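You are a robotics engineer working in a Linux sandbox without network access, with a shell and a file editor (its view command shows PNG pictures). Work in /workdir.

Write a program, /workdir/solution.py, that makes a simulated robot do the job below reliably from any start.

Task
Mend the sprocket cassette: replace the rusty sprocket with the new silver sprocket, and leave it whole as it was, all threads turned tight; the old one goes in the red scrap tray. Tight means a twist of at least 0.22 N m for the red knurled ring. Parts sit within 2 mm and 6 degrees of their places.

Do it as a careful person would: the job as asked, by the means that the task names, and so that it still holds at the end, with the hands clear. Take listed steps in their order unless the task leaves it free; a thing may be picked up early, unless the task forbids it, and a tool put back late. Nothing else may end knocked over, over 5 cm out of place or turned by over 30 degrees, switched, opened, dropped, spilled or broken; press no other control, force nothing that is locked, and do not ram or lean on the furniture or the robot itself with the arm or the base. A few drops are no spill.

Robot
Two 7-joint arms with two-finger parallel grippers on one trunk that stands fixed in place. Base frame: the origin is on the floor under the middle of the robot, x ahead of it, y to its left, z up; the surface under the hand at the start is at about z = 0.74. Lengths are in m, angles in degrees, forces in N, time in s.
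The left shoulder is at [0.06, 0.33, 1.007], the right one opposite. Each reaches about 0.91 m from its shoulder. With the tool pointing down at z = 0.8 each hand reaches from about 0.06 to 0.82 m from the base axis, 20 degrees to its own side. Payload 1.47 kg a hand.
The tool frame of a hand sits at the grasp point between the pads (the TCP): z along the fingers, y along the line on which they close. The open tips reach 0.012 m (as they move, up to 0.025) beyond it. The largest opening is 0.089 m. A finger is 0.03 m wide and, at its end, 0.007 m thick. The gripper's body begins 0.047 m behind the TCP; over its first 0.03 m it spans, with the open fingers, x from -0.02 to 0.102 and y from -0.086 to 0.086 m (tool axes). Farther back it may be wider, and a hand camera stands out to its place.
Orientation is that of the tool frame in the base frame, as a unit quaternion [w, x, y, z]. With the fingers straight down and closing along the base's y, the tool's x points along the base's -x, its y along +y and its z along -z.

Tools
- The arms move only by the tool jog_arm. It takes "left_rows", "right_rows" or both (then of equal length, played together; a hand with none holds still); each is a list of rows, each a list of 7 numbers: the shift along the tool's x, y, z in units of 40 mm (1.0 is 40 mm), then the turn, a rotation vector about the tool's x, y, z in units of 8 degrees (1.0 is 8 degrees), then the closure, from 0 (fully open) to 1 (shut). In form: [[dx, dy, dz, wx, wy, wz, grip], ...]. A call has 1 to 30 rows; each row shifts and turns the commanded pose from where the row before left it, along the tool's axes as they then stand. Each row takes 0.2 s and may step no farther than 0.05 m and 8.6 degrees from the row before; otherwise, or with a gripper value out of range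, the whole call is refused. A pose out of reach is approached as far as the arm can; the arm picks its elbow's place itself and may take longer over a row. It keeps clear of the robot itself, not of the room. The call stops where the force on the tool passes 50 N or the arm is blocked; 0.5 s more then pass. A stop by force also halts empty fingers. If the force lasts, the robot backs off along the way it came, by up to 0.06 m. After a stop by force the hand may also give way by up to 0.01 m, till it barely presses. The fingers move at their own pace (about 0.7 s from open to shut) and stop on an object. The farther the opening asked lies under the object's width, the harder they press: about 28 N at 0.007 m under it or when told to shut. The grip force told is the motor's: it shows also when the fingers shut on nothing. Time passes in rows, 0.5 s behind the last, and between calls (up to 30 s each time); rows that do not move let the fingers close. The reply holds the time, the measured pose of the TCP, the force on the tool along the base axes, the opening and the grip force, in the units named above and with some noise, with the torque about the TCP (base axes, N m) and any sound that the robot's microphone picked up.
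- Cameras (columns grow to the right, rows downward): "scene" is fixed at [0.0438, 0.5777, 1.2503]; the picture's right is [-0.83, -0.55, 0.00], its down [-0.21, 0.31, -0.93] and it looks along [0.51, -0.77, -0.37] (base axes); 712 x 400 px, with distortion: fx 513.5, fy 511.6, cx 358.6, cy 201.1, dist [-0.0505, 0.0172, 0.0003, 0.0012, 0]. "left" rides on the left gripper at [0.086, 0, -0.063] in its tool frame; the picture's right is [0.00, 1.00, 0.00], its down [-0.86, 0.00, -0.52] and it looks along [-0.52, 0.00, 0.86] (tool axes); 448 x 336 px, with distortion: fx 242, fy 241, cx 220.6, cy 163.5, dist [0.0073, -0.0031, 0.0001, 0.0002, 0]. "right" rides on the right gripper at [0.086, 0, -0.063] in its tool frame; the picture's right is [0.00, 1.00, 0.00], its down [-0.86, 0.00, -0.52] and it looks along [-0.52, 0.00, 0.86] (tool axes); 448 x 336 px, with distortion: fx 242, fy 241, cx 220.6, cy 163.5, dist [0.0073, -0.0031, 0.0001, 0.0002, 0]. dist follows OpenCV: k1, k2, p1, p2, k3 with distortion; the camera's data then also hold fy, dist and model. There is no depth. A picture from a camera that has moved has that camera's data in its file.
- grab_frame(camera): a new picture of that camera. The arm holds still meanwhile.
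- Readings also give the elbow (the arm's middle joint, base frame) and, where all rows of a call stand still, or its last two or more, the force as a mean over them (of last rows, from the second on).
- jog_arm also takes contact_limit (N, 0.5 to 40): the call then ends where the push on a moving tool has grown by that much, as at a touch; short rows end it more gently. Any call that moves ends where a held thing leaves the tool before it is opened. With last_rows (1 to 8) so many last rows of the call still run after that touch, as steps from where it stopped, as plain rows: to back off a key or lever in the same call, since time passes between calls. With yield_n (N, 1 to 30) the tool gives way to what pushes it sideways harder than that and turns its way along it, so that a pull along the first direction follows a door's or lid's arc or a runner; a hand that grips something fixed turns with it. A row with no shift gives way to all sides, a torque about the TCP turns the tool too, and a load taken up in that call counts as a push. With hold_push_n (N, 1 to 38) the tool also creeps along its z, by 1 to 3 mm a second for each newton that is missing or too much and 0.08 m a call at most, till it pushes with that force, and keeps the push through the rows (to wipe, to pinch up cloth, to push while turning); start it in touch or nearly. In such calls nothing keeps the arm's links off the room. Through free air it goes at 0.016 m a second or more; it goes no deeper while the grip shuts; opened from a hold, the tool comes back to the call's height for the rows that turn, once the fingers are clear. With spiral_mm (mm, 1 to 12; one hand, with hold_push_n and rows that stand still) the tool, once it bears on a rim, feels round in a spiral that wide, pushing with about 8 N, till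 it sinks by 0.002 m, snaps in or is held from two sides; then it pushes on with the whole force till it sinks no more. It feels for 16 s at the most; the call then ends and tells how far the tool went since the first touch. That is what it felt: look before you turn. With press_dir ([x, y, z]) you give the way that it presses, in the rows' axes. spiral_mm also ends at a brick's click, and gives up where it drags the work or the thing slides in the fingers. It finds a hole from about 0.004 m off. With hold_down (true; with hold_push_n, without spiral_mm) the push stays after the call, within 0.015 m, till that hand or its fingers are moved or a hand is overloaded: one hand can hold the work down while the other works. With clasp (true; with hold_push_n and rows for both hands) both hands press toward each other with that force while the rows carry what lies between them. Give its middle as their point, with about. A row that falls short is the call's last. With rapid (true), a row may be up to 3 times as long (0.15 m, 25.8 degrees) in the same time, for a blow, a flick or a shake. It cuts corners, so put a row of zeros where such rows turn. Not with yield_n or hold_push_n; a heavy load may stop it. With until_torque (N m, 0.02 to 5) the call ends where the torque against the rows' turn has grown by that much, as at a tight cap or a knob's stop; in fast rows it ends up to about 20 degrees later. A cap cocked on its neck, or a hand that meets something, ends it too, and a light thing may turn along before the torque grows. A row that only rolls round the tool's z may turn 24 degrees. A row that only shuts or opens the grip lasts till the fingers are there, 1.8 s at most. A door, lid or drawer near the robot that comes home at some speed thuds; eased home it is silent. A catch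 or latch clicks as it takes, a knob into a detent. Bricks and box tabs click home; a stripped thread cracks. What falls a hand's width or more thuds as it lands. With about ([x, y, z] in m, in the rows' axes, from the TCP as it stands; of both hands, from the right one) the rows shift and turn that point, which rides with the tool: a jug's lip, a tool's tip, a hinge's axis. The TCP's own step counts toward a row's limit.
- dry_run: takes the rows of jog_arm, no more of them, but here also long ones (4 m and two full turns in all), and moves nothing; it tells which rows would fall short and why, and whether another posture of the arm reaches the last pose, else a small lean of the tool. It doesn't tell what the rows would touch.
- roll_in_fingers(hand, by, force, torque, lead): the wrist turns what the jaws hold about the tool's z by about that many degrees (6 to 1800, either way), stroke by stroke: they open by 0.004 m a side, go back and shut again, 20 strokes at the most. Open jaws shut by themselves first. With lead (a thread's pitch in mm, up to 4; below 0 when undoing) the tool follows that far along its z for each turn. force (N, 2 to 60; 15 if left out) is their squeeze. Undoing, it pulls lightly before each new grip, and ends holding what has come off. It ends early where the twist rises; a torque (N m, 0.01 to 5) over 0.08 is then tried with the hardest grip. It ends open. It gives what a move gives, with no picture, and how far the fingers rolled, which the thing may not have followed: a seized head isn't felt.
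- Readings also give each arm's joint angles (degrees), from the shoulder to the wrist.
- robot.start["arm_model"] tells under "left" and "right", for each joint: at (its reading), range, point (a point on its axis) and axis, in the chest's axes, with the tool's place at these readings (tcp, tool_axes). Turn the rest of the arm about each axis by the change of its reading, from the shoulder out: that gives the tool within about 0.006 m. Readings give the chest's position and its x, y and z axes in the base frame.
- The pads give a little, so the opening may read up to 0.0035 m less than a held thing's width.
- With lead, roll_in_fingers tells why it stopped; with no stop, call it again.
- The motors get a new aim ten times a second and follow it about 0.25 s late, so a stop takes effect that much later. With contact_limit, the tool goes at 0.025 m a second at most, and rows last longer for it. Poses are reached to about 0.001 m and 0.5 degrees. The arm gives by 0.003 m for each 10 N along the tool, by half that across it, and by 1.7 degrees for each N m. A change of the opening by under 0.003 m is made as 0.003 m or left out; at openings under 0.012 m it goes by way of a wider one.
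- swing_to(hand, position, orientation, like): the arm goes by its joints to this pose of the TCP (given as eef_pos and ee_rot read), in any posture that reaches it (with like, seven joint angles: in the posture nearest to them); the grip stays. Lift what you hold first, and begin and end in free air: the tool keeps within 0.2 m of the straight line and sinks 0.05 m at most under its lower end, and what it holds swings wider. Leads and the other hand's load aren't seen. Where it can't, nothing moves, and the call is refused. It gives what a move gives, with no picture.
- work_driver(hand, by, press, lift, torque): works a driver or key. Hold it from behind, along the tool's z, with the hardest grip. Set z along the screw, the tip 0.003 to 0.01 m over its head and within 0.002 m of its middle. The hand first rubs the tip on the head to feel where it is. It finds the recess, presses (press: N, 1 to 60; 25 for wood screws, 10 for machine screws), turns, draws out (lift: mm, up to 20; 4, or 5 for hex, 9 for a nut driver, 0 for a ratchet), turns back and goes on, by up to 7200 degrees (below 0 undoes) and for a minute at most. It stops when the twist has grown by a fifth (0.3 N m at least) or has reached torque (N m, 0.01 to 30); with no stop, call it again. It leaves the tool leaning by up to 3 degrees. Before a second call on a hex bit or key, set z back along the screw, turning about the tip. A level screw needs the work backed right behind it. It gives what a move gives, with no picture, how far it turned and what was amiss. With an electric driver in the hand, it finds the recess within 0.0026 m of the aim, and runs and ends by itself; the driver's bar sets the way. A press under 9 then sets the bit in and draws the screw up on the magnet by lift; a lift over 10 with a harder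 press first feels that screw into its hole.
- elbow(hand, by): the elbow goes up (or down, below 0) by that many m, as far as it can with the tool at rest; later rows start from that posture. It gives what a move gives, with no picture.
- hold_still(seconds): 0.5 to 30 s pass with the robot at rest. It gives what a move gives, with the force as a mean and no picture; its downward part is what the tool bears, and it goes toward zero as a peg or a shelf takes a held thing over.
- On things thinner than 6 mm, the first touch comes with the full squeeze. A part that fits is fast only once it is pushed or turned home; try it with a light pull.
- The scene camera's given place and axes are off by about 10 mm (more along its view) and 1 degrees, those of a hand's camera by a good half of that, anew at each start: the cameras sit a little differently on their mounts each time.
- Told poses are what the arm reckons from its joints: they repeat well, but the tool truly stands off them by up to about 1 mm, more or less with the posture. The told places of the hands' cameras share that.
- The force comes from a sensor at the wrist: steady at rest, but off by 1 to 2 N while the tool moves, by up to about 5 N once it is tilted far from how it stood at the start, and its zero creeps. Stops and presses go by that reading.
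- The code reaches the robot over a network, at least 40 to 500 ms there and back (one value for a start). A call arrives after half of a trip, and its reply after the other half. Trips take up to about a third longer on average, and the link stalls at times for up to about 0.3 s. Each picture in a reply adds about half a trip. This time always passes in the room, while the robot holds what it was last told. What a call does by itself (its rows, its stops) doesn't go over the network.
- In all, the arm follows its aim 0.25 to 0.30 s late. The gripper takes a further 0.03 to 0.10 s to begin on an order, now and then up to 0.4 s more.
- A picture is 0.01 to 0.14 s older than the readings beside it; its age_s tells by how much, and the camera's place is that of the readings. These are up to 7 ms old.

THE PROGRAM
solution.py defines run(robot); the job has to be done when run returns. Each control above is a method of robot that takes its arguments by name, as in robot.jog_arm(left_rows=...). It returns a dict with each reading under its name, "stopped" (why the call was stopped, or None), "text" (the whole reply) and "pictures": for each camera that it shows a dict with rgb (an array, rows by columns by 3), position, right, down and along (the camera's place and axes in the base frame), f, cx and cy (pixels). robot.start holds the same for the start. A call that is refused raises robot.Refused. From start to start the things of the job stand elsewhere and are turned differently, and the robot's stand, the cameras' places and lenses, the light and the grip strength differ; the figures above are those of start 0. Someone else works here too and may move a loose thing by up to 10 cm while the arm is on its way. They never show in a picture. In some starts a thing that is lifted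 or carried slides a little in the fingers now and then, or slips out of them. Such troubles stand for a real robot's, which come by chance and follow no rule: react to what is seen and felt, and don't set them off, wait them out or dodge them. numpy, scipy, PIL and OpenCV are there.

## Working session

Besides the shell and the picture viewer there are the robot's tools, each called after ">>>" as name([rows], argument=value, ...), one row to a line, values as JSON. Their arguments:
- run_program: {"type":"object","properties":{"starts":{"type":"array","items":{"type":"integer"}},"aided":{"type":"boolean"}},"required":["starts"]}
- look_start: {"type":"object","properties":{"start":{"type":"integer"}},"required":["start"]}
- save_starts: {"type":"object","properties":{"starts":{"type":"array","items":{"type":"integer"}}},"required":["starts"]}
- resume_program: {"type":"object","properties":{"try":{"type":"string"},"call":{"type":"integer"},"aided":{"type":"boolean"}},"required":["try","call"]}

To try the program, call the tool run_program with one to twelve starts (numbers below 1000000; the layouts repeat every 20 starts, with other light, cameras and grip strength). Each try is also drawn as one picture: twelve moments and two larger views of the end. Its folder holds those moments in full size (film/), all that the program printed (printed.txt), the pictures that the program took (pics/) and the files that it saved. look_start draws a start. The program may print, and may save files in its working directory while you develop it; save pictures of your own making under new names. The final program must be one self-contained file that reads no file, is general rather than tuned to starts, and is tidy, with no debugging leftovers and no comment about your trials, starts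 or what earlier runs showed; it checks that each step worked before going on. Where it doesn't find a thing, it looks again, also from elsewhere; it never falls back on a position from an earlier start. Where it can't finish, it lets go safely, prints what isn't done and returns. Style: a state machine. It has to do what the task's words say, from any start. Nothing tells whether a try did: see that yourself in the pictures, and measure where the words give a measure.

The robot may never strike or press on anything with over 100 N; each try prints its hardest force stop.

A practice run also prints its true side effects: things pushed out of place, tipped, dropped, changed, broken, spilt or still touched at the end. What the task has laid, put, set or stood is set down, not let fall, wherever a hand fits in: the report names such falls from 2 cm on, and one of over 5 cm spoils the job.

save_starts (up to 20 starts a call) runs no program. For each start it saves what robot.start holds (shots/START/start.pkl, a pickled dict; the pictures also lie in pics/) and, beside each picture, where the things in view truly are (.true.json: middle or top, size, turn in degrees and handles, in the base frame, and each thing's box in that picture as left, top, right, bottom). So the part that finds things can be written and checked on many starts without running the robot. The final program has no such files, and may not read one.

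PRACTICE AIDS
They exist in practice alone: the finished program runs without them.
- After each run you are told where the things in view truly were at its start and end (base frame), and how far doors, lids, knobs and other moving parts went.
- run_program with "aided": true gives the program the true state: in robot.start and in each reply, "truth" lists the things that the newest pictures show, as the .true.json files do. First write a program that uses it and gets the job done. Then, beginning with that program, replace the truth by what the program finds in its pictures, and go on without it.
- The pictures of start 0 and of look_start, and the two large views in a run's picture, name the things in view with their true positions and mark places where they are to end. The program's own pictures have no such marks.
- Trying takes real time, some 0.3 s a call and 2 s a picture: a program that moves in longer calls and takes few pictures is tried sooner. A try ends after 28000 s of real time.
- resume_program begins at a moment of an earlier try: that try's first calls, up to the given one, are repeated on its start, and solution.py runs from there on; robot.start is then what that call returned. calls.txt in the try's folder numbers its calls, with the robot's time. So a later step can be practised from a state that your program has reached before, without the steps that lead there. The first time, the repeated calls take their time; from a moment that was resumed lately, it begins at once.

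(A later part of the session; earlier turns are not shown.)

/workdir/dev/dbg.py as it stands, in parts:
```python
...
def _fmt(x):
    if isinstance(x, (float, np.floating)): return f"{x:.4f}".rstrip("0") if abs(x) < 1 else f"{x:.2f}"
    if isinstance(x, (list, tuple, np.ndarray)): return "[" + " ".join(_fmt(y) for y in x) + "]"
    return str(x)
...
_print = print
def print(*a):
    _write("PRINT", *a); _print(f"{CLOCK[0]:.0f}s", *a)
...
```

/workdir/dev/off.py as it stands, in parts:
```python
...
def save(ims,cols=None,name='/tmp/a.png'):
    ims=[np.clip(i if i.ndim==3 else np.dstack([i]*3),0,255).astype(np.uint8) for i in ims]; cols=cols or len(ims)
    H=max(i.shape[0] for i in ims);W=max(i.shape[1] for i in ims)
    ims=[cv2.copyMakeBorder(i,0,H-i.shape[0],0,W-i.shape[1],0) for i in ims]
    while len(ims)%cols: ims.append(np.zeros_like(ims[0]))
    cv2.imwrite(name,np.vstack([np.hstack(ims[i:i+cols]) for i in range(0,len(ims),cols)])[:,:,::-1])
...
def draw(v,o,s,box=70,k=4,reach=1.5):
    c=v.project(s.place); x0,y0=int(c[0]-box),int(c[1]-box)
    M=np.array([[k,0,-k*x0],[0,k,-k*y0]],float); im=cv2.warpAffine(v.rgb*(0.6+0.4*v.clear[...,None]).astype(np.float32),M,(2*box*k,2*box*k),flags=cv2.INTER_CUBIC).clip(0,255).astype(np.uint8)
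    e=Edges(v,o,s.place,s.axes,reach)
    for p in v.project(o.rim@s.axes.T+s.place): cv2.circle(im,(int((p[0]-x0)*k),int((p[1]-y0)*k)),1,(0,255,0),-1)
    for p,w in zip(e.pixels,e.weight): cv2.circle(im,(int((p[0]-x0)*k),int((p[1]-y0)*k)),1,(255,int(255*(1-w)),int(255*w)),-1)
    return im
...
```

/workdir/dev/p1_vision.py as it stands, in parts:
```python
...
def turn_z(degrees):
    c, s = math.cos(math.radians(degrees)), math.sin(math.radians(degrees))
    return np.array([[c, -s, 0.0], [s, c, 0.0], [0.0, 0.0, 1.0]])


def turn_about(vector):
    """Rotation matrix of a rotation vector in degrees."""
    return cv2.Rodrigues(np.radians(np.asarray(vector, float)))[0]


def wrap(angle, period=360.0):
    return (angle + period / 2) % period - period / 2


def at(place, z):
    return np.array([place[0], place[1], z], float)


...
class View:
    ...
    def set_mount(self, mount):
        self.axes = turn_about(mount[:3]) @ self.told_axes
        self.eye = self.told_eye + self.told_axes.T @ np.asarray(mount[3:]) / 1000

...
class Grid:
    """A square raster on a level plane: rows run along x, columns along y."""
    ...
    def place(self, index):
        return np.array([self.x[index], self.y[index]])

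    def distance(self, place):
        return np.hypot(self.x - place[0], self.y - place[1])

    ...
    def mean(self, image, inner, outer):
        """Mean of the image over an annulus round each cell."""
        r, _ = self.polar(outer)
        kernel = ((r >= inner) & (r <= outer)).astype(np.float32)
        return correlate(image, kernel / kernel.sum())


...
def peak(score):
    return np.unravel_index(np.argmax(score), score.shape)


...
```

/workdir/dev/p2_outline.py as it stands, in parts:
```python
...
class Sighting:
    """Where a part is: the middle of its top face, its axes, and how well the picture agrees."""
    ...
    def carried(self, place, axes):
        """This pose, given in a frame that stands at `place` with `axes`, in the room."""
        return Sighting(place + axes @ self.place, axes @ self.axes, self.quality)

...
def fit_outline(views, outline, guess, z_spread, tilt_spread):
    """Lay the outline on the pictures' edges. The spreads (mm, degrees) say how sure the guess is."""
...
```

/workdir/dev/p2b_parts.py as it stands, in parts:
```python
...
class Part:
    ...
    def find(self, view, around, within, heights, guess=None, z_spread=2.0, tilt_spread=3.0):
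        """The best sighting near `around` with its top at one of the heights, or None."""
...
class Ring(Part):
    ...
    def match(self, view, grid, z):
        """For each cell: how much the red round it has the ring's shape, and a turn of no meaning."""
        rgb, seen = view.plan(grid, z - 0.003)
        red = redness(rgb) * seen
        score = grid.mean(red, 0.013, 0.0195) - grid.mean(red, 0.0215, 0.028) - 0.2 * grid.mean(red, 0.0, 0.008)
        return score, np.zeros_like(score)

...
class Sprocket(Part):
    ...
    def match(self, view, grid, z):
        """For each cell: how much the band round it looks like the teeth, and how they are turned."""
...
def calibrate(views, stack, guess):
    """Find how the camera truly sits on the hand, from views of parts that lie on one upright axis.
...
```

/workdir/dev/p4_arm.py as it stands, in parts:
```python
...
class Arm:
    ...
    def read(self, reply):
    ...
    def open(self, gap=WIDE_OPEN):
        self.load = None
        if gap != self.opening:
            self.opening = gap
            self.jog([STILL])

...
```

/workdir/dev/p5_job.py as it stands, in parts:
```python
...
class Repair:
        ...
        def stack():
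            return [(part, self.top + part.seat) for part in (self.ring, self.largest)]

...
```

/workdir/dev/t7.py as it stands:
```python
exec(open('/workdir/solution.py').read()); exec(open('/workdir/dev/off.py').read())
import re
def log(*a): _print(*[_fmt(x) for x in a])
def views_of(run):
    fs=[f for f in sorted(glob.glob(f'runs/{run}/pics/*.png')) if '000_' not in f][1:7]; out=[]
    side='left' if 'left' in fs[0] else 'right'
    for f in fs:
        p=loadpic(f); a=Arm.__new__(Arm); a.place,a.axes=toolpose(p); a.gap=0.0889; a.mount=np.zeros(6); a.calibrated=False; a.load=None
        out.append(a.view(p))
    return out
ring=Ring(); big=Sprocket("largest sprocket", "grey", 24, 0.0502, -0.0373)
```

```bash
cd /workdir && for d in runs/014_start*; do echo $d; grep -h "calibrated\|   hub \[" $d/log.txt | cut -c1-260 | head -4; done; cat dev/off.py; cat dev/sum.sh dev/lg.sh; nproc
```

```text
runs/014_start0
  19.5    calibrated [-0.2329 -0.3499 0.3187 0.9829 1.51 -1.16 -4.13 2.36 3.77 0.281] [[0.6829 0.644 0.5503 0.6254 0.6859 0.7102] [0.5895 0.6356 0.6184 0.536 0.5737 0.532]]
  29.3    calibrated [-0.2238 -0.3519 0.316 0.9765 1.66 -1.46 -0.0024 -0.0067 2.98 0.1866] [[0.6849 0.6627 0.5584 0.6481 0.6841 0.7255] [0.5861 0.6405 0.6169 0.536 0.5738 0.5275]]
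  29.3    hub [530.63 -69.65] top 894.95 phase 0.175
runs/014_start1
  23.7    calibrated [0.308 -0.2119 -0.1934 -1.33 0.393 -3.57 -1.23 -0.4718 0.3773 -0.2434] [[0.6835 0.6765 0.7144 0.5942 0.6157 0.7078] [0.6061 0.5797 0.5879 0.4522 0.4275 0.593]]
  34.3    calibrated [0.312 -0.2093 -0.1968 -1.32 0.1414 -3.18 -0.0008 -0.0045 -0.1406 -0.2925] [[0.6841 0.6824 0.704 0.5842 0.5697 0.7047] [0.6084 0.5865 0.5907 0.4519 0.4269 0.593]]
  34.3    hub [679.50 79.70] top 894.14 phase -0.2471
runs/014_start10
  23.9    calibrated [0.1346 -0.1211 -0.6385 -0.972 -7.54 11.05 3.46 -2.17 0.172 -1.14] [[0.161 0.1917 0.225 0.2331 0.1692 0.1497] [0.2106 0.1779 0.1489 0.1608 0.1841 0.2103]]
  45.7    calibrated [2.23 0.6552 3.46 -0.7507 -10.78 23.93 3.32 -1.73 -9.74 4.12] [[0.1591 0.1037 0.1598 0.106 0.1333 0.1229] [0.284 0.1456 0.259 0.2493 0.267 0.2208]]
  67.4    calibrated [0.6852 0.6707 0.0586 0.4814 -5.82 20.08 3.21 -1.96 5.00 0.9818] [[0.5955 0.0917 0.075 0.1 0.1083 0.7262] [0.4947 0.1463 0.2385 0.2255 0.2693 0.4847]]
  91.4    calibrated [0.9397 0.848 1.39 0.5893 -6.60 21.77 3.26 -1.78 5.48 2.05] [[0.1539 0.0764 0.0924 0.1415 0.1145 0.3071] [0.2855 0.1984 0.3031 0.3101 0.3058 0.3529]]
runs/014_start16
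  20.6    calibrated [-0.558 -0.1636 0.5155 2.97 1.24 -9.87 -9.72 2.99 -5.11 0.2619] [[0.6846 0.7544 0.631 0.4813 0.5088 0.6774] [0.5858 0.5646 0.5576 0.4877 0.4407 0.6146]]
  30.0    calibrated [-0.5522 -0.1576 0.5199 3.00 1.50 -10.33 -0.0002 0.001 -4.91 0.2732] [[0.6852 0.7255 0.6335 0.4964 0.5072 0.6774] [0.5886 0.5769 0.5572 0.4923 0.4356 0.6022]]
  30.0    hub [679.98 79.65] top 895.14 phase -0.2083
 269.4    calibrated [-0.2835 -0.2251 -0.218 8.20 -0.2986 -2.44 0.2976 0.2914 0.0108] [[0.8365 0.8602 0.7925 0.7278 0.7453]]
runs/014_start2
  17.5    calibrated [0.5051 -0.5427 -0.0655 3.18 3.38 -3.50 -2.75 5.39 -0.5575 -0.1123] [[0.7096 0.6399 0.7097 0.5844 0.5869 0.6324] [0.5351 0.5157 0.5524 0.6334 0.4108 0.5404]]
  32.2    calibrated [0.5045 -0.5444 -0.065 3.17 3.67 -3.97 0.0015 0.0021 -0.7882 -0.1685] [[0.712 0.6322 0.7017 0.5848 0.5589 0.6075] [0.5363 0.5135 0.5563 0.6336 0.4138 0.5383]]
  32.2    hub [580.02 79.75] top 895.15 phase 0.0763
runs/014_start3
  22.5    calibrated [-0.2421 -0.281 0.2423 -1.05 0.2168 5.72 -2.09 -0.137 3.48 0.0466] [[0.6521 0.6685 0.6 0.4678 0.675 0.6686] [0.6188 0.5972 0.5018 0.61 0.597 0.5643]]
  43.9    calibrated [-0.2429 -0.2812 0.2413 -1.05 0.3982 5.42 -0.0002 -0.002 3.03 0.1281] [[0.6537 0.6848 0.5917 0.4921 0.658 0.6747] [0.6168 0.5998 0.5007 0.6115 0.5977 0.5643]]
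  43.9    hub [480.02 -19.75] top 894.94 phase 0.1312
runs/014_start4
  21.5    calibrated [0.0569 -1.42 0.9277 -2.52 -1.06 10.13 0.9633 3.72 -0.1504 1.64] [[0.4189 0.3409 0.645 0.5624 0.244 0.6102] [0.4906 0.3896 0.5184 0.5874 0.2729 0.4854]]
  31.8    calibrated [0.0491 -1.42 0.9033 -2.50 -0.6646 9.51 0.0017 -0.0026 -0.172 1.50] [[0.434 0.318 0.6177 0.5703 0.237 0.6315] [0.4833 0.3848 0.5209 0.5898 0.2713 0.4767]]
  31.8    hub [480.51 80.82] top 895.33 phase 0.6611
runs/014_start5
  20.0    calibrated [0.5881 -0.4611 0.27 1.22 -2.69 4.92 -0.1114 3.56 2.64 0.2671] [[0.6101 0.565 0.55 0.4925 0.7695 0.6455] [0.5753 0.5695 0.5425 0.5103 0.5525 0.5238]]
  29.7    calibrated [0.5892 -0.46 0.2719 1.22 -2.42 4.48 0.001 -0.0034 2.63 0.2629] [[0.6139 0.5602 0.55 0.4966 0.7941 0.658] [0.5733 0.5653 0.5449 0.5077 0.5502 0.5338]]
  29.7    hub [529.68 -70.15] top 895.13 phase -0.0881
runs/014_start6
  18.1    calibrated [0.4647 0.3358 -0.0489 -3.48 0.0339 -4.80 -1.61 -4.75 7.38 -0.048] [[0.5437 0.6116 0.525 0.6017 0.7569 0.6628] [0.5047 0.5344 0.5676 0.5668 0.5588 0.5342]]
  27.2    calibrated [0.4779 0.3513 -0.0571 -3.44 0.0673 -4.95 -0.0007 -0.0021 7.14 -0.0792] [[0.5439 0.6074 0.5417 0.6353 0.7506 0.6608] [0.5035 0.5417 0.5618 0.5668 0.561 0.541]]
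  27.2    hub [529.87 -70.61] top 894.75 phase 0.0357
runs/014_start7
  17.7    calibrated [-0.2471 0.4444 0.1072 -0.0774 3.47 3.84 0.2637 -2.17 -1.71 0.1764] [[0.6157 0.6104 0.5583 0.5783 0.7589 0.6554] [0.599 0.6305 0.5294 0.5569 0.5684 0.5618]]
  26.8    calibrated [-0.2435 0.443 0.1136 -0.0805 3.69 3.46 0.0043 -0.002 -2.19 0.2599] [[0.6205 0.6116 0.5833 0.6016 0.73 0.6406] [0.6018 0.6397 0.5266 0.56 0.5664 0.5618]]
  26.8    hub [581.25 -20.78] top 895.04 phase -0.2581
runs/014_start8
  19.3    calibrated [-0.1399 -0.3477 0.1354 -3.16 -2.77 -2.78 -6.55 -1.93 6.86 0.0033] [[0.6688 0.6171 0.6293 0.3739 0.6046 0.6072] [0.555 0.5281 0.4934 0.4222 0.4049 0.496]]
  28.5    calibrated [-0.1402 -0.3382 0.1385 -3.13 -2.70 -2.90 -0.0054 0.003 6.70 -0.0964] [[0.6838 0.6043 0.6296 0.3945 0.6036 0.5937] [0.5366 0.5264 0.4855 0.431 0.4001 0.4996]]
  28.5    hub [630.04 79.87] top 894.74 phase 0.233
runs/014_start9
  27.4    calibrated [-0.0793 0.1525 -0.3138 0.5655 2.93 5.25 2.06 0.1148 -6.51 -0.3966] [[0.6915 0.5711 0.6099 0.5811 0.5752 0.5819] [0.4837 0.5071 0.5559 0.4968 0.4568 0.4906]]
  37.2    calibrated [-0.0831 0.1468 -0.308 0.5487 2.90 5.31 0.0017 0.0025 -6.57 -0.4777] [[0.6889 0.6017 0.6045 0.5734 0.5956 0.595] [0.4801 0.5155 0.5541 0.4958 0.4602 0.4853]]
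  37.2    hub [579.54 80.11] top 894.53 phase -0.1624
import json,glob,pickle,sys,os
def loadpic(path):
    d=json.load(open(path[:-4]+'.json')); d['rgb']=cv2.imread(path)[:,:,::-1].copy(); return d
def runpics(d):
    info=json.load(open(d+'/info.json')); h=info['hand']
    return h,info['truth'],[loadpic(f) for f in sorted(glob.glob(d+f'/pics/*_{h}.png'))[1:]]
def save(ims,cols=None,name='/tmp/a.png'):
    ims=[np.clip(i if i.ndim==3 else np.dstack([i]*3),0,255).astype(np.uint8) for i in ims]; cols=cols or len(ims)
    H=max(i.shape[0] for i in ims);W=max(i.shape[1] for i in ims)
    ims=[cv2.copyMakeBorder(i,0,H-i.shape[0],0,W-i.shape[1],0) for i in ims]
    while len(ims)%cols: ims.append(np.zeros_like(ims[0]))
    cv2.imwrite(name,np.vstack([np.hstack(ims[i:i+cols]) for i in range(0,len(ims),cols)])[:,:,::-1])
np.set_printoptions(suppress=True,linewidth=200)
TOOTH=((0,0),(0.115,0),(0.145,0.0007),(0.235,0.0035),(0.315,0.00465),(0.4,0.0052),(0.5,0.0055))
def draw(v,o,s,box=70,k=4,reach=1.5):
    c=v.project(s.place); x0,y0=int(c[0]-box),int(c[1]-box)
    M=np.array([[k,0,-k*x0],[0,k,-k*y0]],float); im=cv2.warpAffine(v.rgb*(0.6+0.4*v.clear[...,None]).astype(np.float32),M,(2*box*k,2*box*k),flags=cv2.INTER_CUBIC).clip(0,255).astype(np.uint8)
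    e=Edges(v,o,s.place,s.axes,reach)
    for p in v.project(o.rim@s.axes.T+s.place): cv2.circle(im,(int((p[0]-x0)*k),int((p[1]-y0)*k)),1,(0,255,0),-1)
    for p,w in zip(e.pixels,e.weight): cv2.circle(im,(int((p[0]-x0)*k),int((p[1]-y0)*k)),1,(255,int(255*(1-w)),int(255*w)),-1)
    return im
def toolpose(p):
    A=np.array([p['right'],p['down'],p['along']]); N=np.array([[0,1,0],[-0.8554,0,-0.5180],[-0.5180,0,0.8554]])
    R=A.T@N; return np.array(p['position'])-R@[0.086,0,-0.063],R
#!/bin/bash
# short digest of runs: sum.sh 014
for d in /workdir/runs/$1*; do echo "== $(basename $d) end $(tail -1 $d/log.txt | cut -c1-7) $(grep -m1 '  hub ' $d/log.txt | cut -c9-)"
grep -E 'PRINT|HEARD|NOT SEEN|pressed|spiralled' $d/log.txt | cut -c1-170 | head -${2:-14}
echo "   short: $(grep lowered $d/log.txt | awk '{printf "%s:%.1f ",$3,$NF}')"; done
#!/bin/bash
# lg.sh run from to [all]
if [ -n "$4" ]; then cat /workdir/runs/$1/log.txt; else grep -v '  \. [lr] ' /workdir/runs/$1/log.txt | grep -v ' notch \| raw z'; fi | awk -v a=$2 -v b=$3 '$1>=a && $1<=b' | cut -c1-${W:-230}
2
```

```bash
cd /workdir && cat > /tmp/t.py <<'EOF'
exec(open('dev/t7.py').read())
import time
def locate(view, stack, guess):
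    grid = Grid(guess, 0.075, 0.001); best=None
    for dz in np.arange(-0.027,0.0271,0.003):
        score = 1
        for part,z in stack:
            s,yaw = part.match(view,grid,z+dz)
            score = score*np.maximum(cv2.dilate(s.astype(np.float32),np.ones((3,3))) if part is ring else s,0)
        score[grid.distance(guess)>0.03]=0
        k=peak(score)
        if best is None or score[k]>best[0]: best=(score[k],grid.place(k),dz,yaw[k])
    return best
for run,true in (('014_start10',(.63,-.02)),('014_start4',(.48,.08)),('014_start7',(.58,-.02)),('014_start0',(.53,-.07))):
    vs=views_of(run); guess=np.array(true)+[.003,.002]
    print(run)
    for v in vs:
        t=time.time()
        s,p,dz,yaw=locate(v,[(ring,.8946),(big,.8573)],guess)
        a=fit_outline([v],big.outline,Sighting(at(p,.8573+dz),turn_z(yaw)),20,3)
        b=fit_outline([v],ring.outline,Sighting(at(p,.8946+dz),turn_z(yaw)),20,3)
        log(s,(p-true)*1000,dz*1000,yaw,'big cam',v.told_axes@(a.place-at(true,.8573))*1000,a.tilt,a.quality,'ring cam',v.told_axes@(b.place-at(true,.8946))*1000,b.quality,time.time()-t)
EOF
python3 /tmp/t.py; W=250 dev/lg.sh 014_start10 0 30 all
```

```text
0s 014_start10
0.2935 [-9.00 6.00] 24.00 0.465 big cam [2.04 3.35 -20.03] 0.4741 0.6109 ring cam [1.82 3.66 -19.34] 0.6845 0.7433
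0.2566 [-7.00 5.00] 21.00 0.6047 big cam [1.57 3.64 -19.59] 0.4978 0.5557 ring cam [1.26 3.71 -19.76] 0.7049 0.7952
0.2949 [4.00 7.00] 21.00 0.4462 big cam [1.12 3.21 -19.53] 0.5798 0.5109 ring cam [0.7286 3.39 -19.27] 0.5917 0.7575
0.1539 [8.00 -5.00] 24.00 0.4165 big cam [0.6343 3.33 -19.64] 0.5445 0.5789 ring cam [0.3063 3.45 -19.70] 0.6977 0.8125
0.141 [-4.00 -4.00] 15.00 0.2493 big cam [0.8483 3.59 -19.30] 0.51 0.5663 ring cam [0.4415 3.71 -19.80] 0.7746 0.8036
0.1944 [-5.00 -6.00] 21.00 0.2876 big cam [1.37 4.04 -18.64] 0.557 0.5745 ring cam [0.8764 4.15 -18.46] 0.6616 0.8122
0s 014_start4
0.1913 [-7.00 -3.00] 15.00 14.93 big cam [-2.48 1.10 -10.08] 1.07 0.5213 ring cam [-1.93 1.35 -8.71] 0.4494 0.7519
0.1519 [-5.00 -2.00] 12.00 14.34 big cam [-0.7406 1.11 -9.42] 1.24 0.5236 ring cam [-0.106 1.22 -9.13] 0.6331 0.8093
0.1395 [3.00 -4.00] 12.00 14.39 big cam [-2.19 1.64 -9.28] 0.9898 0.5435 ring cam [-1.49 1.80 -8.69] 0.6923 0.881
0.2678 [6.00 3.00] 12.00 14.62 big cam [-2.15 0.1718 -10.91] 0.7358 0.6044 ring cam [-1.65 0.1917 -10.58] 0.6075 0.8421
0.3567 [-2.00 5.00] 12.00 13.81 big cam [-0.5667 0.7909 -11.00] 0.8972 0.4651 ring cam [0.0119 0.6073 -10.64] 0.5935 0.8465
0.3595 [-3.00 5.00] 12.00 14.37 big cam [-1.56 1.26 -10.04] 0.683 0.5116 ring cam [-0.8534 1.05 -9.48] 0.6239 0.8
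0s 014_start7
0.2699 [-4.00 3.00] 6.00 0.0558 big cam [1.36 -1.28 -3.52] 0.767 0.6206 ring cam [0.9744 -1.29 -2.81] 0.6572 0.7985
0.3151 [-4.00 3.00] 6.00 14.70 big cam [1.03 -1.49 -2.85] 0.679 0.6454 ring cam [0.5344 -1.54 -3.09] 0.6494 0.8327
0.261 [4.00 3.00] 3.00 14.64 big cam [2.89 -2.78 -3.71] 0.9313 0.5488 ring cam [2.42 -2.62 -3.51] 0.575 0.7852
0.3219 [6.00 -4.00] 6.00 14.76 big cam [1.61 -4.02 -4.82] 0.8446 0.5771 ring cam [1.03 -4.06 -4.79] 0.6513 0.8191
0.1644 [-2.00 -6.00] 6.00 14.90 big cam [0.0013 -3.15 -4.07] 0.7297 0.583 ring cam [-0.36 -3.07 -3.99] 0.7376 0.8265
0.2835 [-2.00 -4.00] 3.00 0.0767 big cam [0.2387 -2.81 -3.94] 0.5706 0.5724 ring cam [-0.3881 -2.70 -3.53] 0.7007 0.7926
0s 014_start0
0.2215 [-4.00 -1.00] 6.00 14.91 big cam [-1.99 -0.0368 0.9549] 0.4569 0.6105 ring cam [-1.88 -0.171 1.60] 0.6846 0.8187
0.263 [-2.00 -1.00] 3.00 14.81 big cam [-1.52 -0.3931 1.48] 0.401 0.6516 ring cam [-1.36 -0.4525 1.55] 0.6869 0.8289
0.2616 [-1.00 2.00] -0. 14.55 big cam [-1.46 -1.47 1.01] 0.1751 0.6138 ring cam [-1.52 -1.42 1.41] 0.5834 0.7458
0.3377 [2.00 2.00] -0. 14.81 big cam [-2.61 -1.27 0.8908] 0.1722 0.5424 ring cam [-2.60 -1.24 0.9112] 0.6308 0.8559
0.1612 [2.00 -1.00] -0. 0.0045 big cam [-2.38 -0.3351 1.44] 0.6016 0.5947 ring cam [-2.24 -0.2872 1.44] 0.7138 0.7985
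0.2571 [2.00 -1.00] -0. 0.1169 big cam [-2.54 -0.5295 0.7407] 0.2087 0.5374 ring cam [-2.65 -0.4634 1.61] 0.7261 0.7878
   0.0 STATE find_cassette  #0
   3.6       . l #1 9 [299.80 400.10 1119.20] 39.99 off [-0.2 0.1 -0.8] roll -136 F [0. -0.1 0.] T [0.02 -0.01 0.01] gap 88.90 0.  
   6.6       . r #2 10 [602.00 -16.80 1050.60] 0. off [-0.5 -0.3 0.6] roll 160 F [-0.1 -0.1 0.] T [0.01 -0.01 -0.01] gap 88.90 0.1  
   6.6       PIC 3 new silver sprocket [0.6, 0.127, 0.766] y-100.0 t0; gold sprocket [0.63, -0.02, 0.879] y-90.0 t0; black sprocket [0.63, -0.02, 0.884] y-90.0 t0; red knurled ring [0.63, -0.02, 0.888] y-90.0 t0; rusty sprocket [0.63, -0.02, 0.874] y
   6.6    guess [0.6325 -0.0165] ring [0.6271 -0.018 0.9108] 0.775
   6.6 STATE measure_cassette  #3
   9.2       . r #4 5 [576.40 -18.10 984.80] -26.02 off [-0.7 -0.1 0.2] roll 136 F [0.1 -0.1 -0.1] T [0.02 0.01 0.] gap 88.90 0.1  
   9.2       PIC 5 
  11.4       . r #6 3 [626.80 -18.10 934.80] -25.88 off [-0.3 -0.1 0.2] roll 138 F [0.1 -0.1 0.1] T [0.02 0.02 0.] gap 88.90 0.  
  11.4       PIC 7 
  13.6       . r #8 4 [627.10 -17.90 935.80] -116.24 off [-0. 0.1 1.20] roll 54 F [0. 0.4 0.2] T [-0.07 0. 0.] gap 88.90 0.1  
  14.8       . r #9 2 [626.80 -17.80 935.50] -115.89 off [-0.3 0.2 0.9] roll 54 F [-0.2 0.1 0.] T [-0.02 -0.03 0.] gap 88.90 0.1  
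  14.8       PIC 10 
  17.1       . r #11 4 [626.70 -17.60 935.30] -206.13 off [-0.4 0.4 0.7] roll -32 F [0.1 -0.2 -0.2] T [0.02 0.01 0.] gap 88.90 0.1  
  18.4       . r #12 2 [626.70 -17.60 935.30] -205.77 off [-0.4 0.4 0.7] roll -32 F [0.3 0.1 -0.1] T [-0.01 0.04 0.] gap 88.90 0.2  
  18.4       PIC 13 
  20.6       . r #14 4 [626.90 -18.10 935.30] -296.50 off [-0.2 -0.1 0.7] roll -120 F [0.1 -0.1 -0.4] T [-0.02 0. -0.01] gap 88.90 0.  
  21.9       . r #15 2 [626.80 -17.90 935.00] -296.24 off [-0.3 0.1 0.4] roll -120 F [0. 0.1 0.] T [-0.01 -0.01 0.] gap 88.90 0.1  
  21.9       PIC 16 
  23.9       . r #17 3 [576.50 -18.10 959.40] -295.83 off [-0.6 -0.1 -0.2] roll -118 F [0.2 0.1 -0.3] T [-0.01 0.03 0.] gap 88.90 0.1  
  23.9       PIC 18 
  23.9    calibrated [0.1346 -0.1211 -0.6385 -0.972 -7.54 11.05 3.46 -2.17 0.172 -1.14] [[0.161 0.1917 0.225 0.2331 0.1692 0.1497] [0.2106 0.1779 0.1489 0.1608 0.1841 0.2103]]
  23.9 PRINT the pictures of the red ring do not agree
  23.9 STATE measure_cassette  #18
  29.6       . r #19 11 [576.30 -18.30 960.30] -44.92 off [-0.8 -0.3 0.7] roll 118 F [-0.1 0. -0.3] T [-0.01 -0.02 0.] gap 88.90 0.  
```

```bash
cd /workdir && cat > /tmp/t.py <<'EOF'
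exec(open('dev/t7.py').read())
import time
def calibrate2(views, stack, guess):
    sightings = []
    for view in views:
        view.set_mount(np.zeros(6))
        around, within, errors = guess, 0.035, np.array([0, 9, -9, 18, -18, 27, -27]) / 1000
        for part, z in stack:
            seen = part.find(view, around, within, z + errors, z_spread=20.0)
            if seen is None or seen.quality < 0.42:
                break
            sightings.append((view, part, z, seen))
            around, within, errors = seen.place, 0.006, seen.place[2:] - z
    marked = stack[-1][0]
    print(len(sightings))
    def misses(x):
        rows = []
        for view, part, z, seen in sightings:
            view.set_mount(x[:6])
            true = seen.within(view.told_eye, view.told_axes.T).carried(view.eye, view.axes.T)
            turn = wrap(true.yaw - x[8], 360 / part.teeth) if part is marked else 0.0
            rows.append(np.r_[(true.place - at(guess[:2] + x[6:8] / 1000, z)) / 0.0004,
                              true.axes[:2, 2] / 0.005 * (part.radius / 0.05) ** 2, turn / 0.3])
        return np.array(rows)
    x = np.r_[np.zeros(8), sightings[-1][3].yaw]
    spread = np.array([0.5, 0.5, 0.5, 5, 5, 10])
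    x = least_squares(lambda x: np.r_[misses(x).ravel(), x[:6] / spread], x).x
    x = least_squares(lambda x: np.r_[misses(x).ravel(), x[:6] / spread], x, loss="soft_l1").x
    log('  rms',np.sqrt((misses(x)**2).mean(0)), np.abs(misses(x)).max(0))
    return x[:6], guess[:2] + x[6:8] / 1000, x[8]
def tcp(m):
    N=np.array([[0,1,0],[-0.8554,0,-0.5180],[-0.5180,0,0.8554]]); e=np.array([0.086,0,-0.063])
    q=N@(np.array([0,0,0.018])-e)
    return (e+N.T@m[3:]/1000+(turn_about(m[:3])@N).T@q)*1000
TR={0:(.53,-.07),1:(.68,.08),2:(.58,.08),3:(.48,-.02),4:(.48,.08),5:(.53,-.07),6:(.53,-.07),7:(.58,-.02),8:(.63,.08),9:(.58,.08),10:(.63,-.02),16:(.68,.08)}
def log(*a):
    if 'calibrated' not in str(a[0]): _print(*[_fmt(x) for x in a])
for s,true in TR.items():
    run=f'014_start{s}'
    vs=views_of(run); guess=np.array(true)+[.003,.002]
    try:
        m,ax,yaws=calibrate(vs,[(ring,.8946),(big,.8573)],guess); log(run,'old',m,(ax-true)*1000,wrap(yaws[1],15),tcp(m))
    except Trouble as t: log(t)
    t=time.time()
    m,ax,yaw=calibrate2(vs,[(ring,.8946),(big,.8573)],guess); log(run,'new',m,(ax-true)*1000,wrap(yaw,15),tcp(m),time.time()-t)
EOF
python3 /tmp/t.py
```

```text
014_start0 old [-0.2329 -0.3486 0.3225 0.9888 1.51 -1.17] [0.635 0.3583] 0.1768 [-0.3523 1.86 16.57]
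0s 8
  rms [6.98 5.31 5.53 2.55 1.78 0.0523] [15.98 10.82 11.43 4.22 4.13 0.1046]
014_start0 new [0.2332 -0.4871 0.5064 -0.1772 -1.19 -3.66] [0.5176 -1.43] 0.3788 [2.59 1.07 15.14] 1.17
014_start1 old [0.3154 -0.2053 -0.1955 -1.30 0.368 -3.57] [-0.5032 -0.2976] -0.251 [1.09 -1.00 14.28]
0s 8
  rms [3.84 3.64 2.98 1.64 1.74 0.0242] [7.88 6.78 7.10 3.88 3.68 0.0485]
014_start1 new [0.358 0.0217 -0.3586 -0.8077 -0.7444 -4.32] [-1.14 -1.35] -0.4893 [2.37 -1.05 14.16] 1.20
014_start2 old [0.5052 -0.5428 -0.0652 3.17 3.39 -3.50] [0.0226 -0.2549] 0.0744 [-1.79 4.21 12.49]
0s 8
  rms [7.14 3.29 5.11 2.72 1.96 0.0169] [11.11 4.90 8.89 4.77 4.05 0.0339]
014_start2 new [0.6888 -0.3774 -0.0459 3.69 1.48 -5.52] [0.7731 -1.12] 0.0751 [0.625 4.42 11.47] 1.18
014_start3 old [-0.2387 -0.2763 0.236 -1.03 0.2076 5.71] [0.0233 0.2531] 0.1253 [-2.80 -0.3556 23.14]
0s 7
  rms [5.76 4.34 3.74 2.38 2.84 0.] [12.36 11.33 8.53 3.67 4.96 0.]
014_start3 new [1.32 -0.4989 0.4684 -1.83 -7.02 -0.1368] [-0.204 0.4105] 0.4353 [4.23 -0.569 19.51] 1.47
014_start4 old [0.0496 -1.42 0.9387 -2.51 -1.03 10.13] [0.507 0.8253] 0.6889 [-4.39 0.8341 27.10]
0s 6
  rms [7.59 1.64 3.15 2.45 2.95 0.] [14.80 3.30 5.54 4.10 4.28 0.]
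014_start4 new [0.1628 -2.09 0.1104 -3.80 -5.03 4.77] [0.442 1.02] 0.1595 [1.64 0.4187 24.38] 3.67
014_start5 old [0.5901 -0.4627 0.2793 1.21 -2.70 4.93] [-0.3249 -0.1402] -0.0822 [-1.07 2.29 22.72]
0s 6
  rms [7.84 2.20 1.57 1.82 1.18 0.] [15.71 4.29 1.93 2.55 1.89 0.]
014_start5 new [4.53 -0.12 0.0475 2.28 -16.02 0.5939] [0.567 0.5167] -4.97 [7.26 2.55 19.76] 2.00
014_start6 old [0.4596 0.3505 -0.0408 -3.44 0.0539 -4.81] [-0.1267 -0.6062] 0.0514 [1.80 -4.16 13.16]
0s 9
  rms [6.77 7.01 6.15 2.64 2.06 0.1199] [12.74 13.20 9.80 4.39 3.71 0.2752]
014_start6 new [0.8481 0.0075 0.4311 -5.27 -3.92 -9.73] [-0.2972 -0.6903] 0.5925 [7.20 -5.05 10.42] 1.60
014_start7 old [-0.248 0.4495 0.1086 -0.0615 3.47 3.84] [1.25 -0.7845] -0.2622 [-4.61 -0.8956 19.86]
0s 10
  rms [7.81 3.06 6.01 2.32 1.48 0.0985] [19.02 4.93 14.09 4.25 3.88 0.2333]
014_start7 new [0.0698 0.4989 0.2922 0.352 1.20 2.70] [0.4561 -1.93] -0.0599 [-2.53 -0.4775 19.58] 1.54
014_start8 old [-0.1422 -0.3405 0.1403 -3.14 -2.76 -2.77] [0.045 -0.1306] 0.2343 [4.00 -2.38 17.27]
0s 7
  rms [7.25 1.64 5.72 2.60 2.19 0.] [16.53 4.21 9.41 4.86 3.40 0.]
014_start8 new [0.7351 -0.0689 0.0802 -2.36 -8.02 -4.84] [-2.00 -1.95] -0.0411 [8.33 -2.18 16.91] 4.97
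014_start9 old [-0.0988 0.2128 -0.4161 0.7268 3.01 5.37] [-0.4397 0.0998] -0.3086 [-5.22 0.075 21.18]
0s 9
  rms [4.32 3.21 4.31 2.81 2.00 0.2033] [7.47 5.53 9.25 6.30 3.94 0.4745]
014_start9 new [0.5763 0.3221 -0.0659 0.9255 -0.9355 4.01] [-1.43 -0.7071] -0.0455 [-2.09 0.2496 21.05] 1.39
the pictures of the red ring do not agree
0s 8
  rms [7.68 5.71 5.29 2.63 2.09 0.0006] [13.94 11.12 9.12 4.12 3.87 0.0012]
014_start10 new [0.268 0.3729 0.071 -0.6684 -7.15 15.03] [-0.3998 -0.812] 0.4763 [-2.05 -1.37 34.16] 2.11
014_start16 old [-0.5497 -0.1635 0.5165 2.98 1.22 -9.88] [-0.0193 -0.3463] -0.2111 [4.86 3.58 9.74]
0s 8
  rms [6.87 2.03 6.47 2.27 1.67 0.1272] [16.44 5.04 15.96 4.27 3.42 0.2544]
014_start16 new [-0.1199 -0.1407 0.5518 2.54 -2.22 -11.56] [-1.58 -2.19] -0.1582 [8.06 3.12 9.44] 1.93
```

```bash
cd /workdir && cat > /tmp/t2.py <<'EOF'
exec(open('dev/t7.py').read())
true=(.53,-.07)
vs=views_of('014_start0'); guess=np.array(true)+[.003,.002]
ims=[]
for v in vs[:3]:
    grid=Grid(guess,0.065,0.001)
    for dz in (0,9,-9):
        z=.8946+dz/1000
        sc,_=ring.match(v,grid,z); sc[grid.distance(guess)>0.035]=0
        k=peak(sc); g=Sighting(at(grid.place(k),z),np.eye(3))
        b=fit_outline([v],ring.outline,g,20,3)
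        log(dz,sc[k],v.told_axes@(g.place-at(true,.8946))*1000,'->',v.told_axes@(b.place-at(true,.8946))*1000,b.tilt,b.quality)
        ims.append(draw(v,ring.outline,b,box=60,k=3))
save(ims,3)
EOF
python3 /tmp/t2.py
```

```text
0 0.9013 [-2.22 -0.249 -0.1591] -> [-1.87 -0.2082 1.51] 0.319 0.6794
9 0.9611 [-2.57 -1.79 -11.63] -> [-1.88 -0.1684 1.56] 0.2682 0.6789
-9 0.7532 [-1.21 2.91 12.29] -> [-0.7515 4.02 11.30] 8.07 0.8583
0 0.9553 [-1.27 -0.5285 -0.3255] -> [-1.37 -0.444 1.56] 0.1379 0.6767
9 0.9449 [-1.30 -1.26 -11.30] -> [-1.36 -0.4116 1.47] 0.4496 0.664
-9 0.747 [-1.54 2.10 11.80] -> [-1.36 2.61 6.83] 7.59 0.7627
0 0.5968 [-0.9639 -2.43 -1.46] -> [-1.53 -1.31 1.64] 0.4181 0.5753
9 0.5356 [-0.9698 -3.23 -12.44] -> [-1.53 -1.33 1.43] 0.4806 0.567
-9 0.5212 [-1.60 -3.27 8.53] -> [-1.54 -1.33 1.69] 0.5655 0.5753
```

View /tmp/a.png

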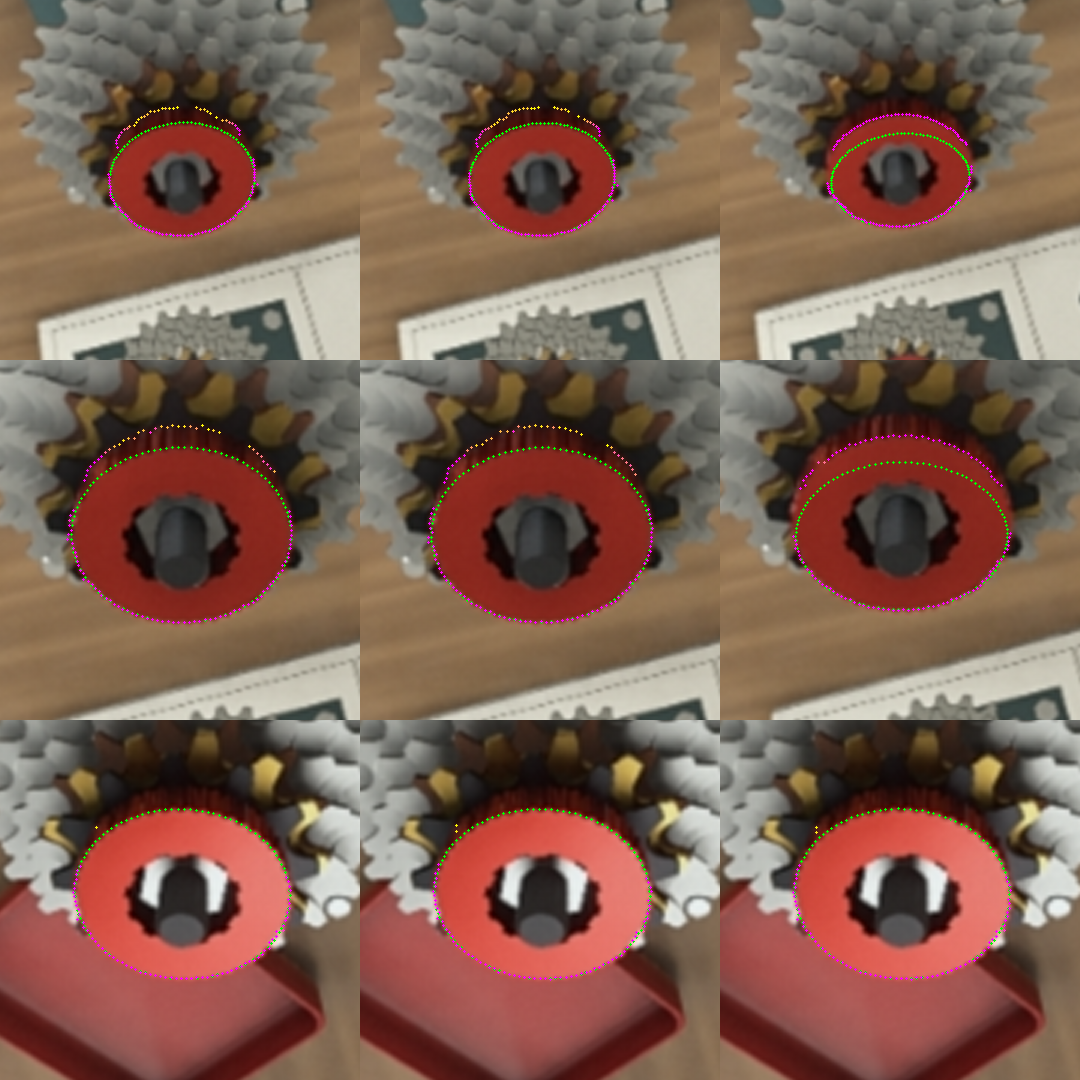

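```bash
cd /workdir && ls runs/014_start8/pics | head -20; ls runs/014_start8/pics | wc -l; ls runs/014_start8; cat runs/014_start8/pics/001*.json | head -50; grep -n "PIC" runs/014_start8/log.txt | cut -c1-200 | head -60
```

```text
000_left.json
000_left.png
000_right.json
000_right.png
000_scene.json
000_scene.png
004_left.json
004_left.png
006_left.json
006_left.png
008_left.json
008_left.png
012_left.json
012_left.png
015_left.json
015_left.png
019_left.json
019_left.png
021_left.json
021_left.png
80
calls.txt
film
film.png
log.txt
pics
printed.txt
solution.py
state_0.pkl
state_102.pkl
state_110.pkl
state_122.pkl
state_130.pkl
state_142.pkl
state_152.pkl
state_168.pkl
state_184.pkl
state_199.pkl
state_211.pkl
state_227.pkl
state_24.pkl
state_242.pkl
state_252.pkl
state_258.pkl
state_267.pkl
state_28.pkl
state_280.pkl
state_295.pkl
state_3.pkl
state_356.pkl
state_411.pkl
state_82.pkl
state_90.pkl
4:   6.0       PIC 3 new silver sprocket [0.55, 0.197, 0.766] y-65.0 t0; gold sprocket [0.63, 0.08, 0.879] y-90.0 t0; black sprocket [0.63, 0.08, 0.884] y-90.0 t0; red knurled ring [0.63, 0.08, 0.888]
8:   8.0       PIC 5 
10:   9.5       PIC 7 
13:  12.2       PIC 10 
16:  15.0       PIC 13 
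19:  17.8       PIC 16 
21:  19.3       PIC 18 
36:  38.7       PIC 28 
93: 139.5       PIC 82 red knurled ring [0.631, 0.079, 0.926] y82.0 t0
99: 143.4       PIC 85 red knurled ring [0.471, 0.114, 0.844] y96.0 t1
106: 151.6       PIC 90 red knurled ring [0.472, 0.114, 0.746] y96.0 t0
121: 171.5       PIC 102 black sprocket [0.629, 0.08, 0.92] y-90.0 t0
129: 175.9       PIC 105 black sprocket [0.43, 0.196, 0.844] y-157.0 t1
136: 184.1       PIC 110 black sprocket [0.429, 0.196, 0.742] y-157.0 t0
151: 201.0       PIC 122 gold sprocket [0.63, 0.08, 0.921] y-90.0 t0
159: 205.5       PIC 125 gold sprocket [0.383, 0.105, 0.845] y-123.0 t0
166: 213.7       PIC 130 gold sprocket [0.383, 0.104, 0.742] y-123.0 t0
181: 231.4       PIC 142 rusty sprocket [0.63, 0.08, 0.921] y-90.0 t0
188: 233.7       PIC 144 rusty sprocket [0.514, -0.038, 0.921] y-113.0 t0
191: 235.4       PIC 146 rusty sprocket [0.513, -0.038, 0.851] y-114.0 t0
199: 244.7       PIC 152 rusty sprocket [0.513, -0.039, 0.746] y-114.0 t0
207: 258.6       PIC 158 
220: 271.8       PIC 168 new silver sprocket [0.55, 0.197, 0.81] y-65.0 t1
227: 275.4       PIC 171 new silver sprocket [0.63, 0.08, 0.925] y-90.0 t1
254: 314.9       PIC 189 new silver sprocket [0.63, 0.08, 0.874] y-89.0 t0
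267: 328.1       PIC 199 gold sprocket [0.383, 0.104, 0.785] y-123.0 t0
274: 332.8       PIC 202 gold sprocket [0.629, 0.08, 0.923] y-90.0 t0
296: 358.3       PIC 217 new silver sprocket [0.63, 0.08, 0.874] y-90.0 t0; gold sprocket [0.63, 0.08, 0.879] y-90.0 t0
309: 370.7       PIC 227 black sprocket [0.429, 0.196, 0.784] y-157.0 t0
316: 375.4       PIC 230 black sprocket [0.629, 0.08, 0.928] y-90.0 t3
342: 405.6       PIC 247 black sprocket [0.625, 0.079, 0.887] y-96.0 t9
354: 416.0       PIC 255 red knurled ring [0.519, 0.092, 0.746] y95.0 t0
357: 419.4       PIC 258 
361: 423.5       PIC 261 
374: 434.3       PIC 270 rusty sprocket [0.512, -0.052, 0.746] y-115.0 t0; red scrap tray [0.512, -0.051, 0.752] y-59.0 t0
386: 446.9       PIC 280 red knurled ring [0.519, 0.091, 0.791] y95.0 t0
392: 450.5       PIC 283 red knurled ring [0.63, 0.08, 0.921] y95.0 t0cat: 'runs/014_start8/pics/001*.json': No such file or directory
```

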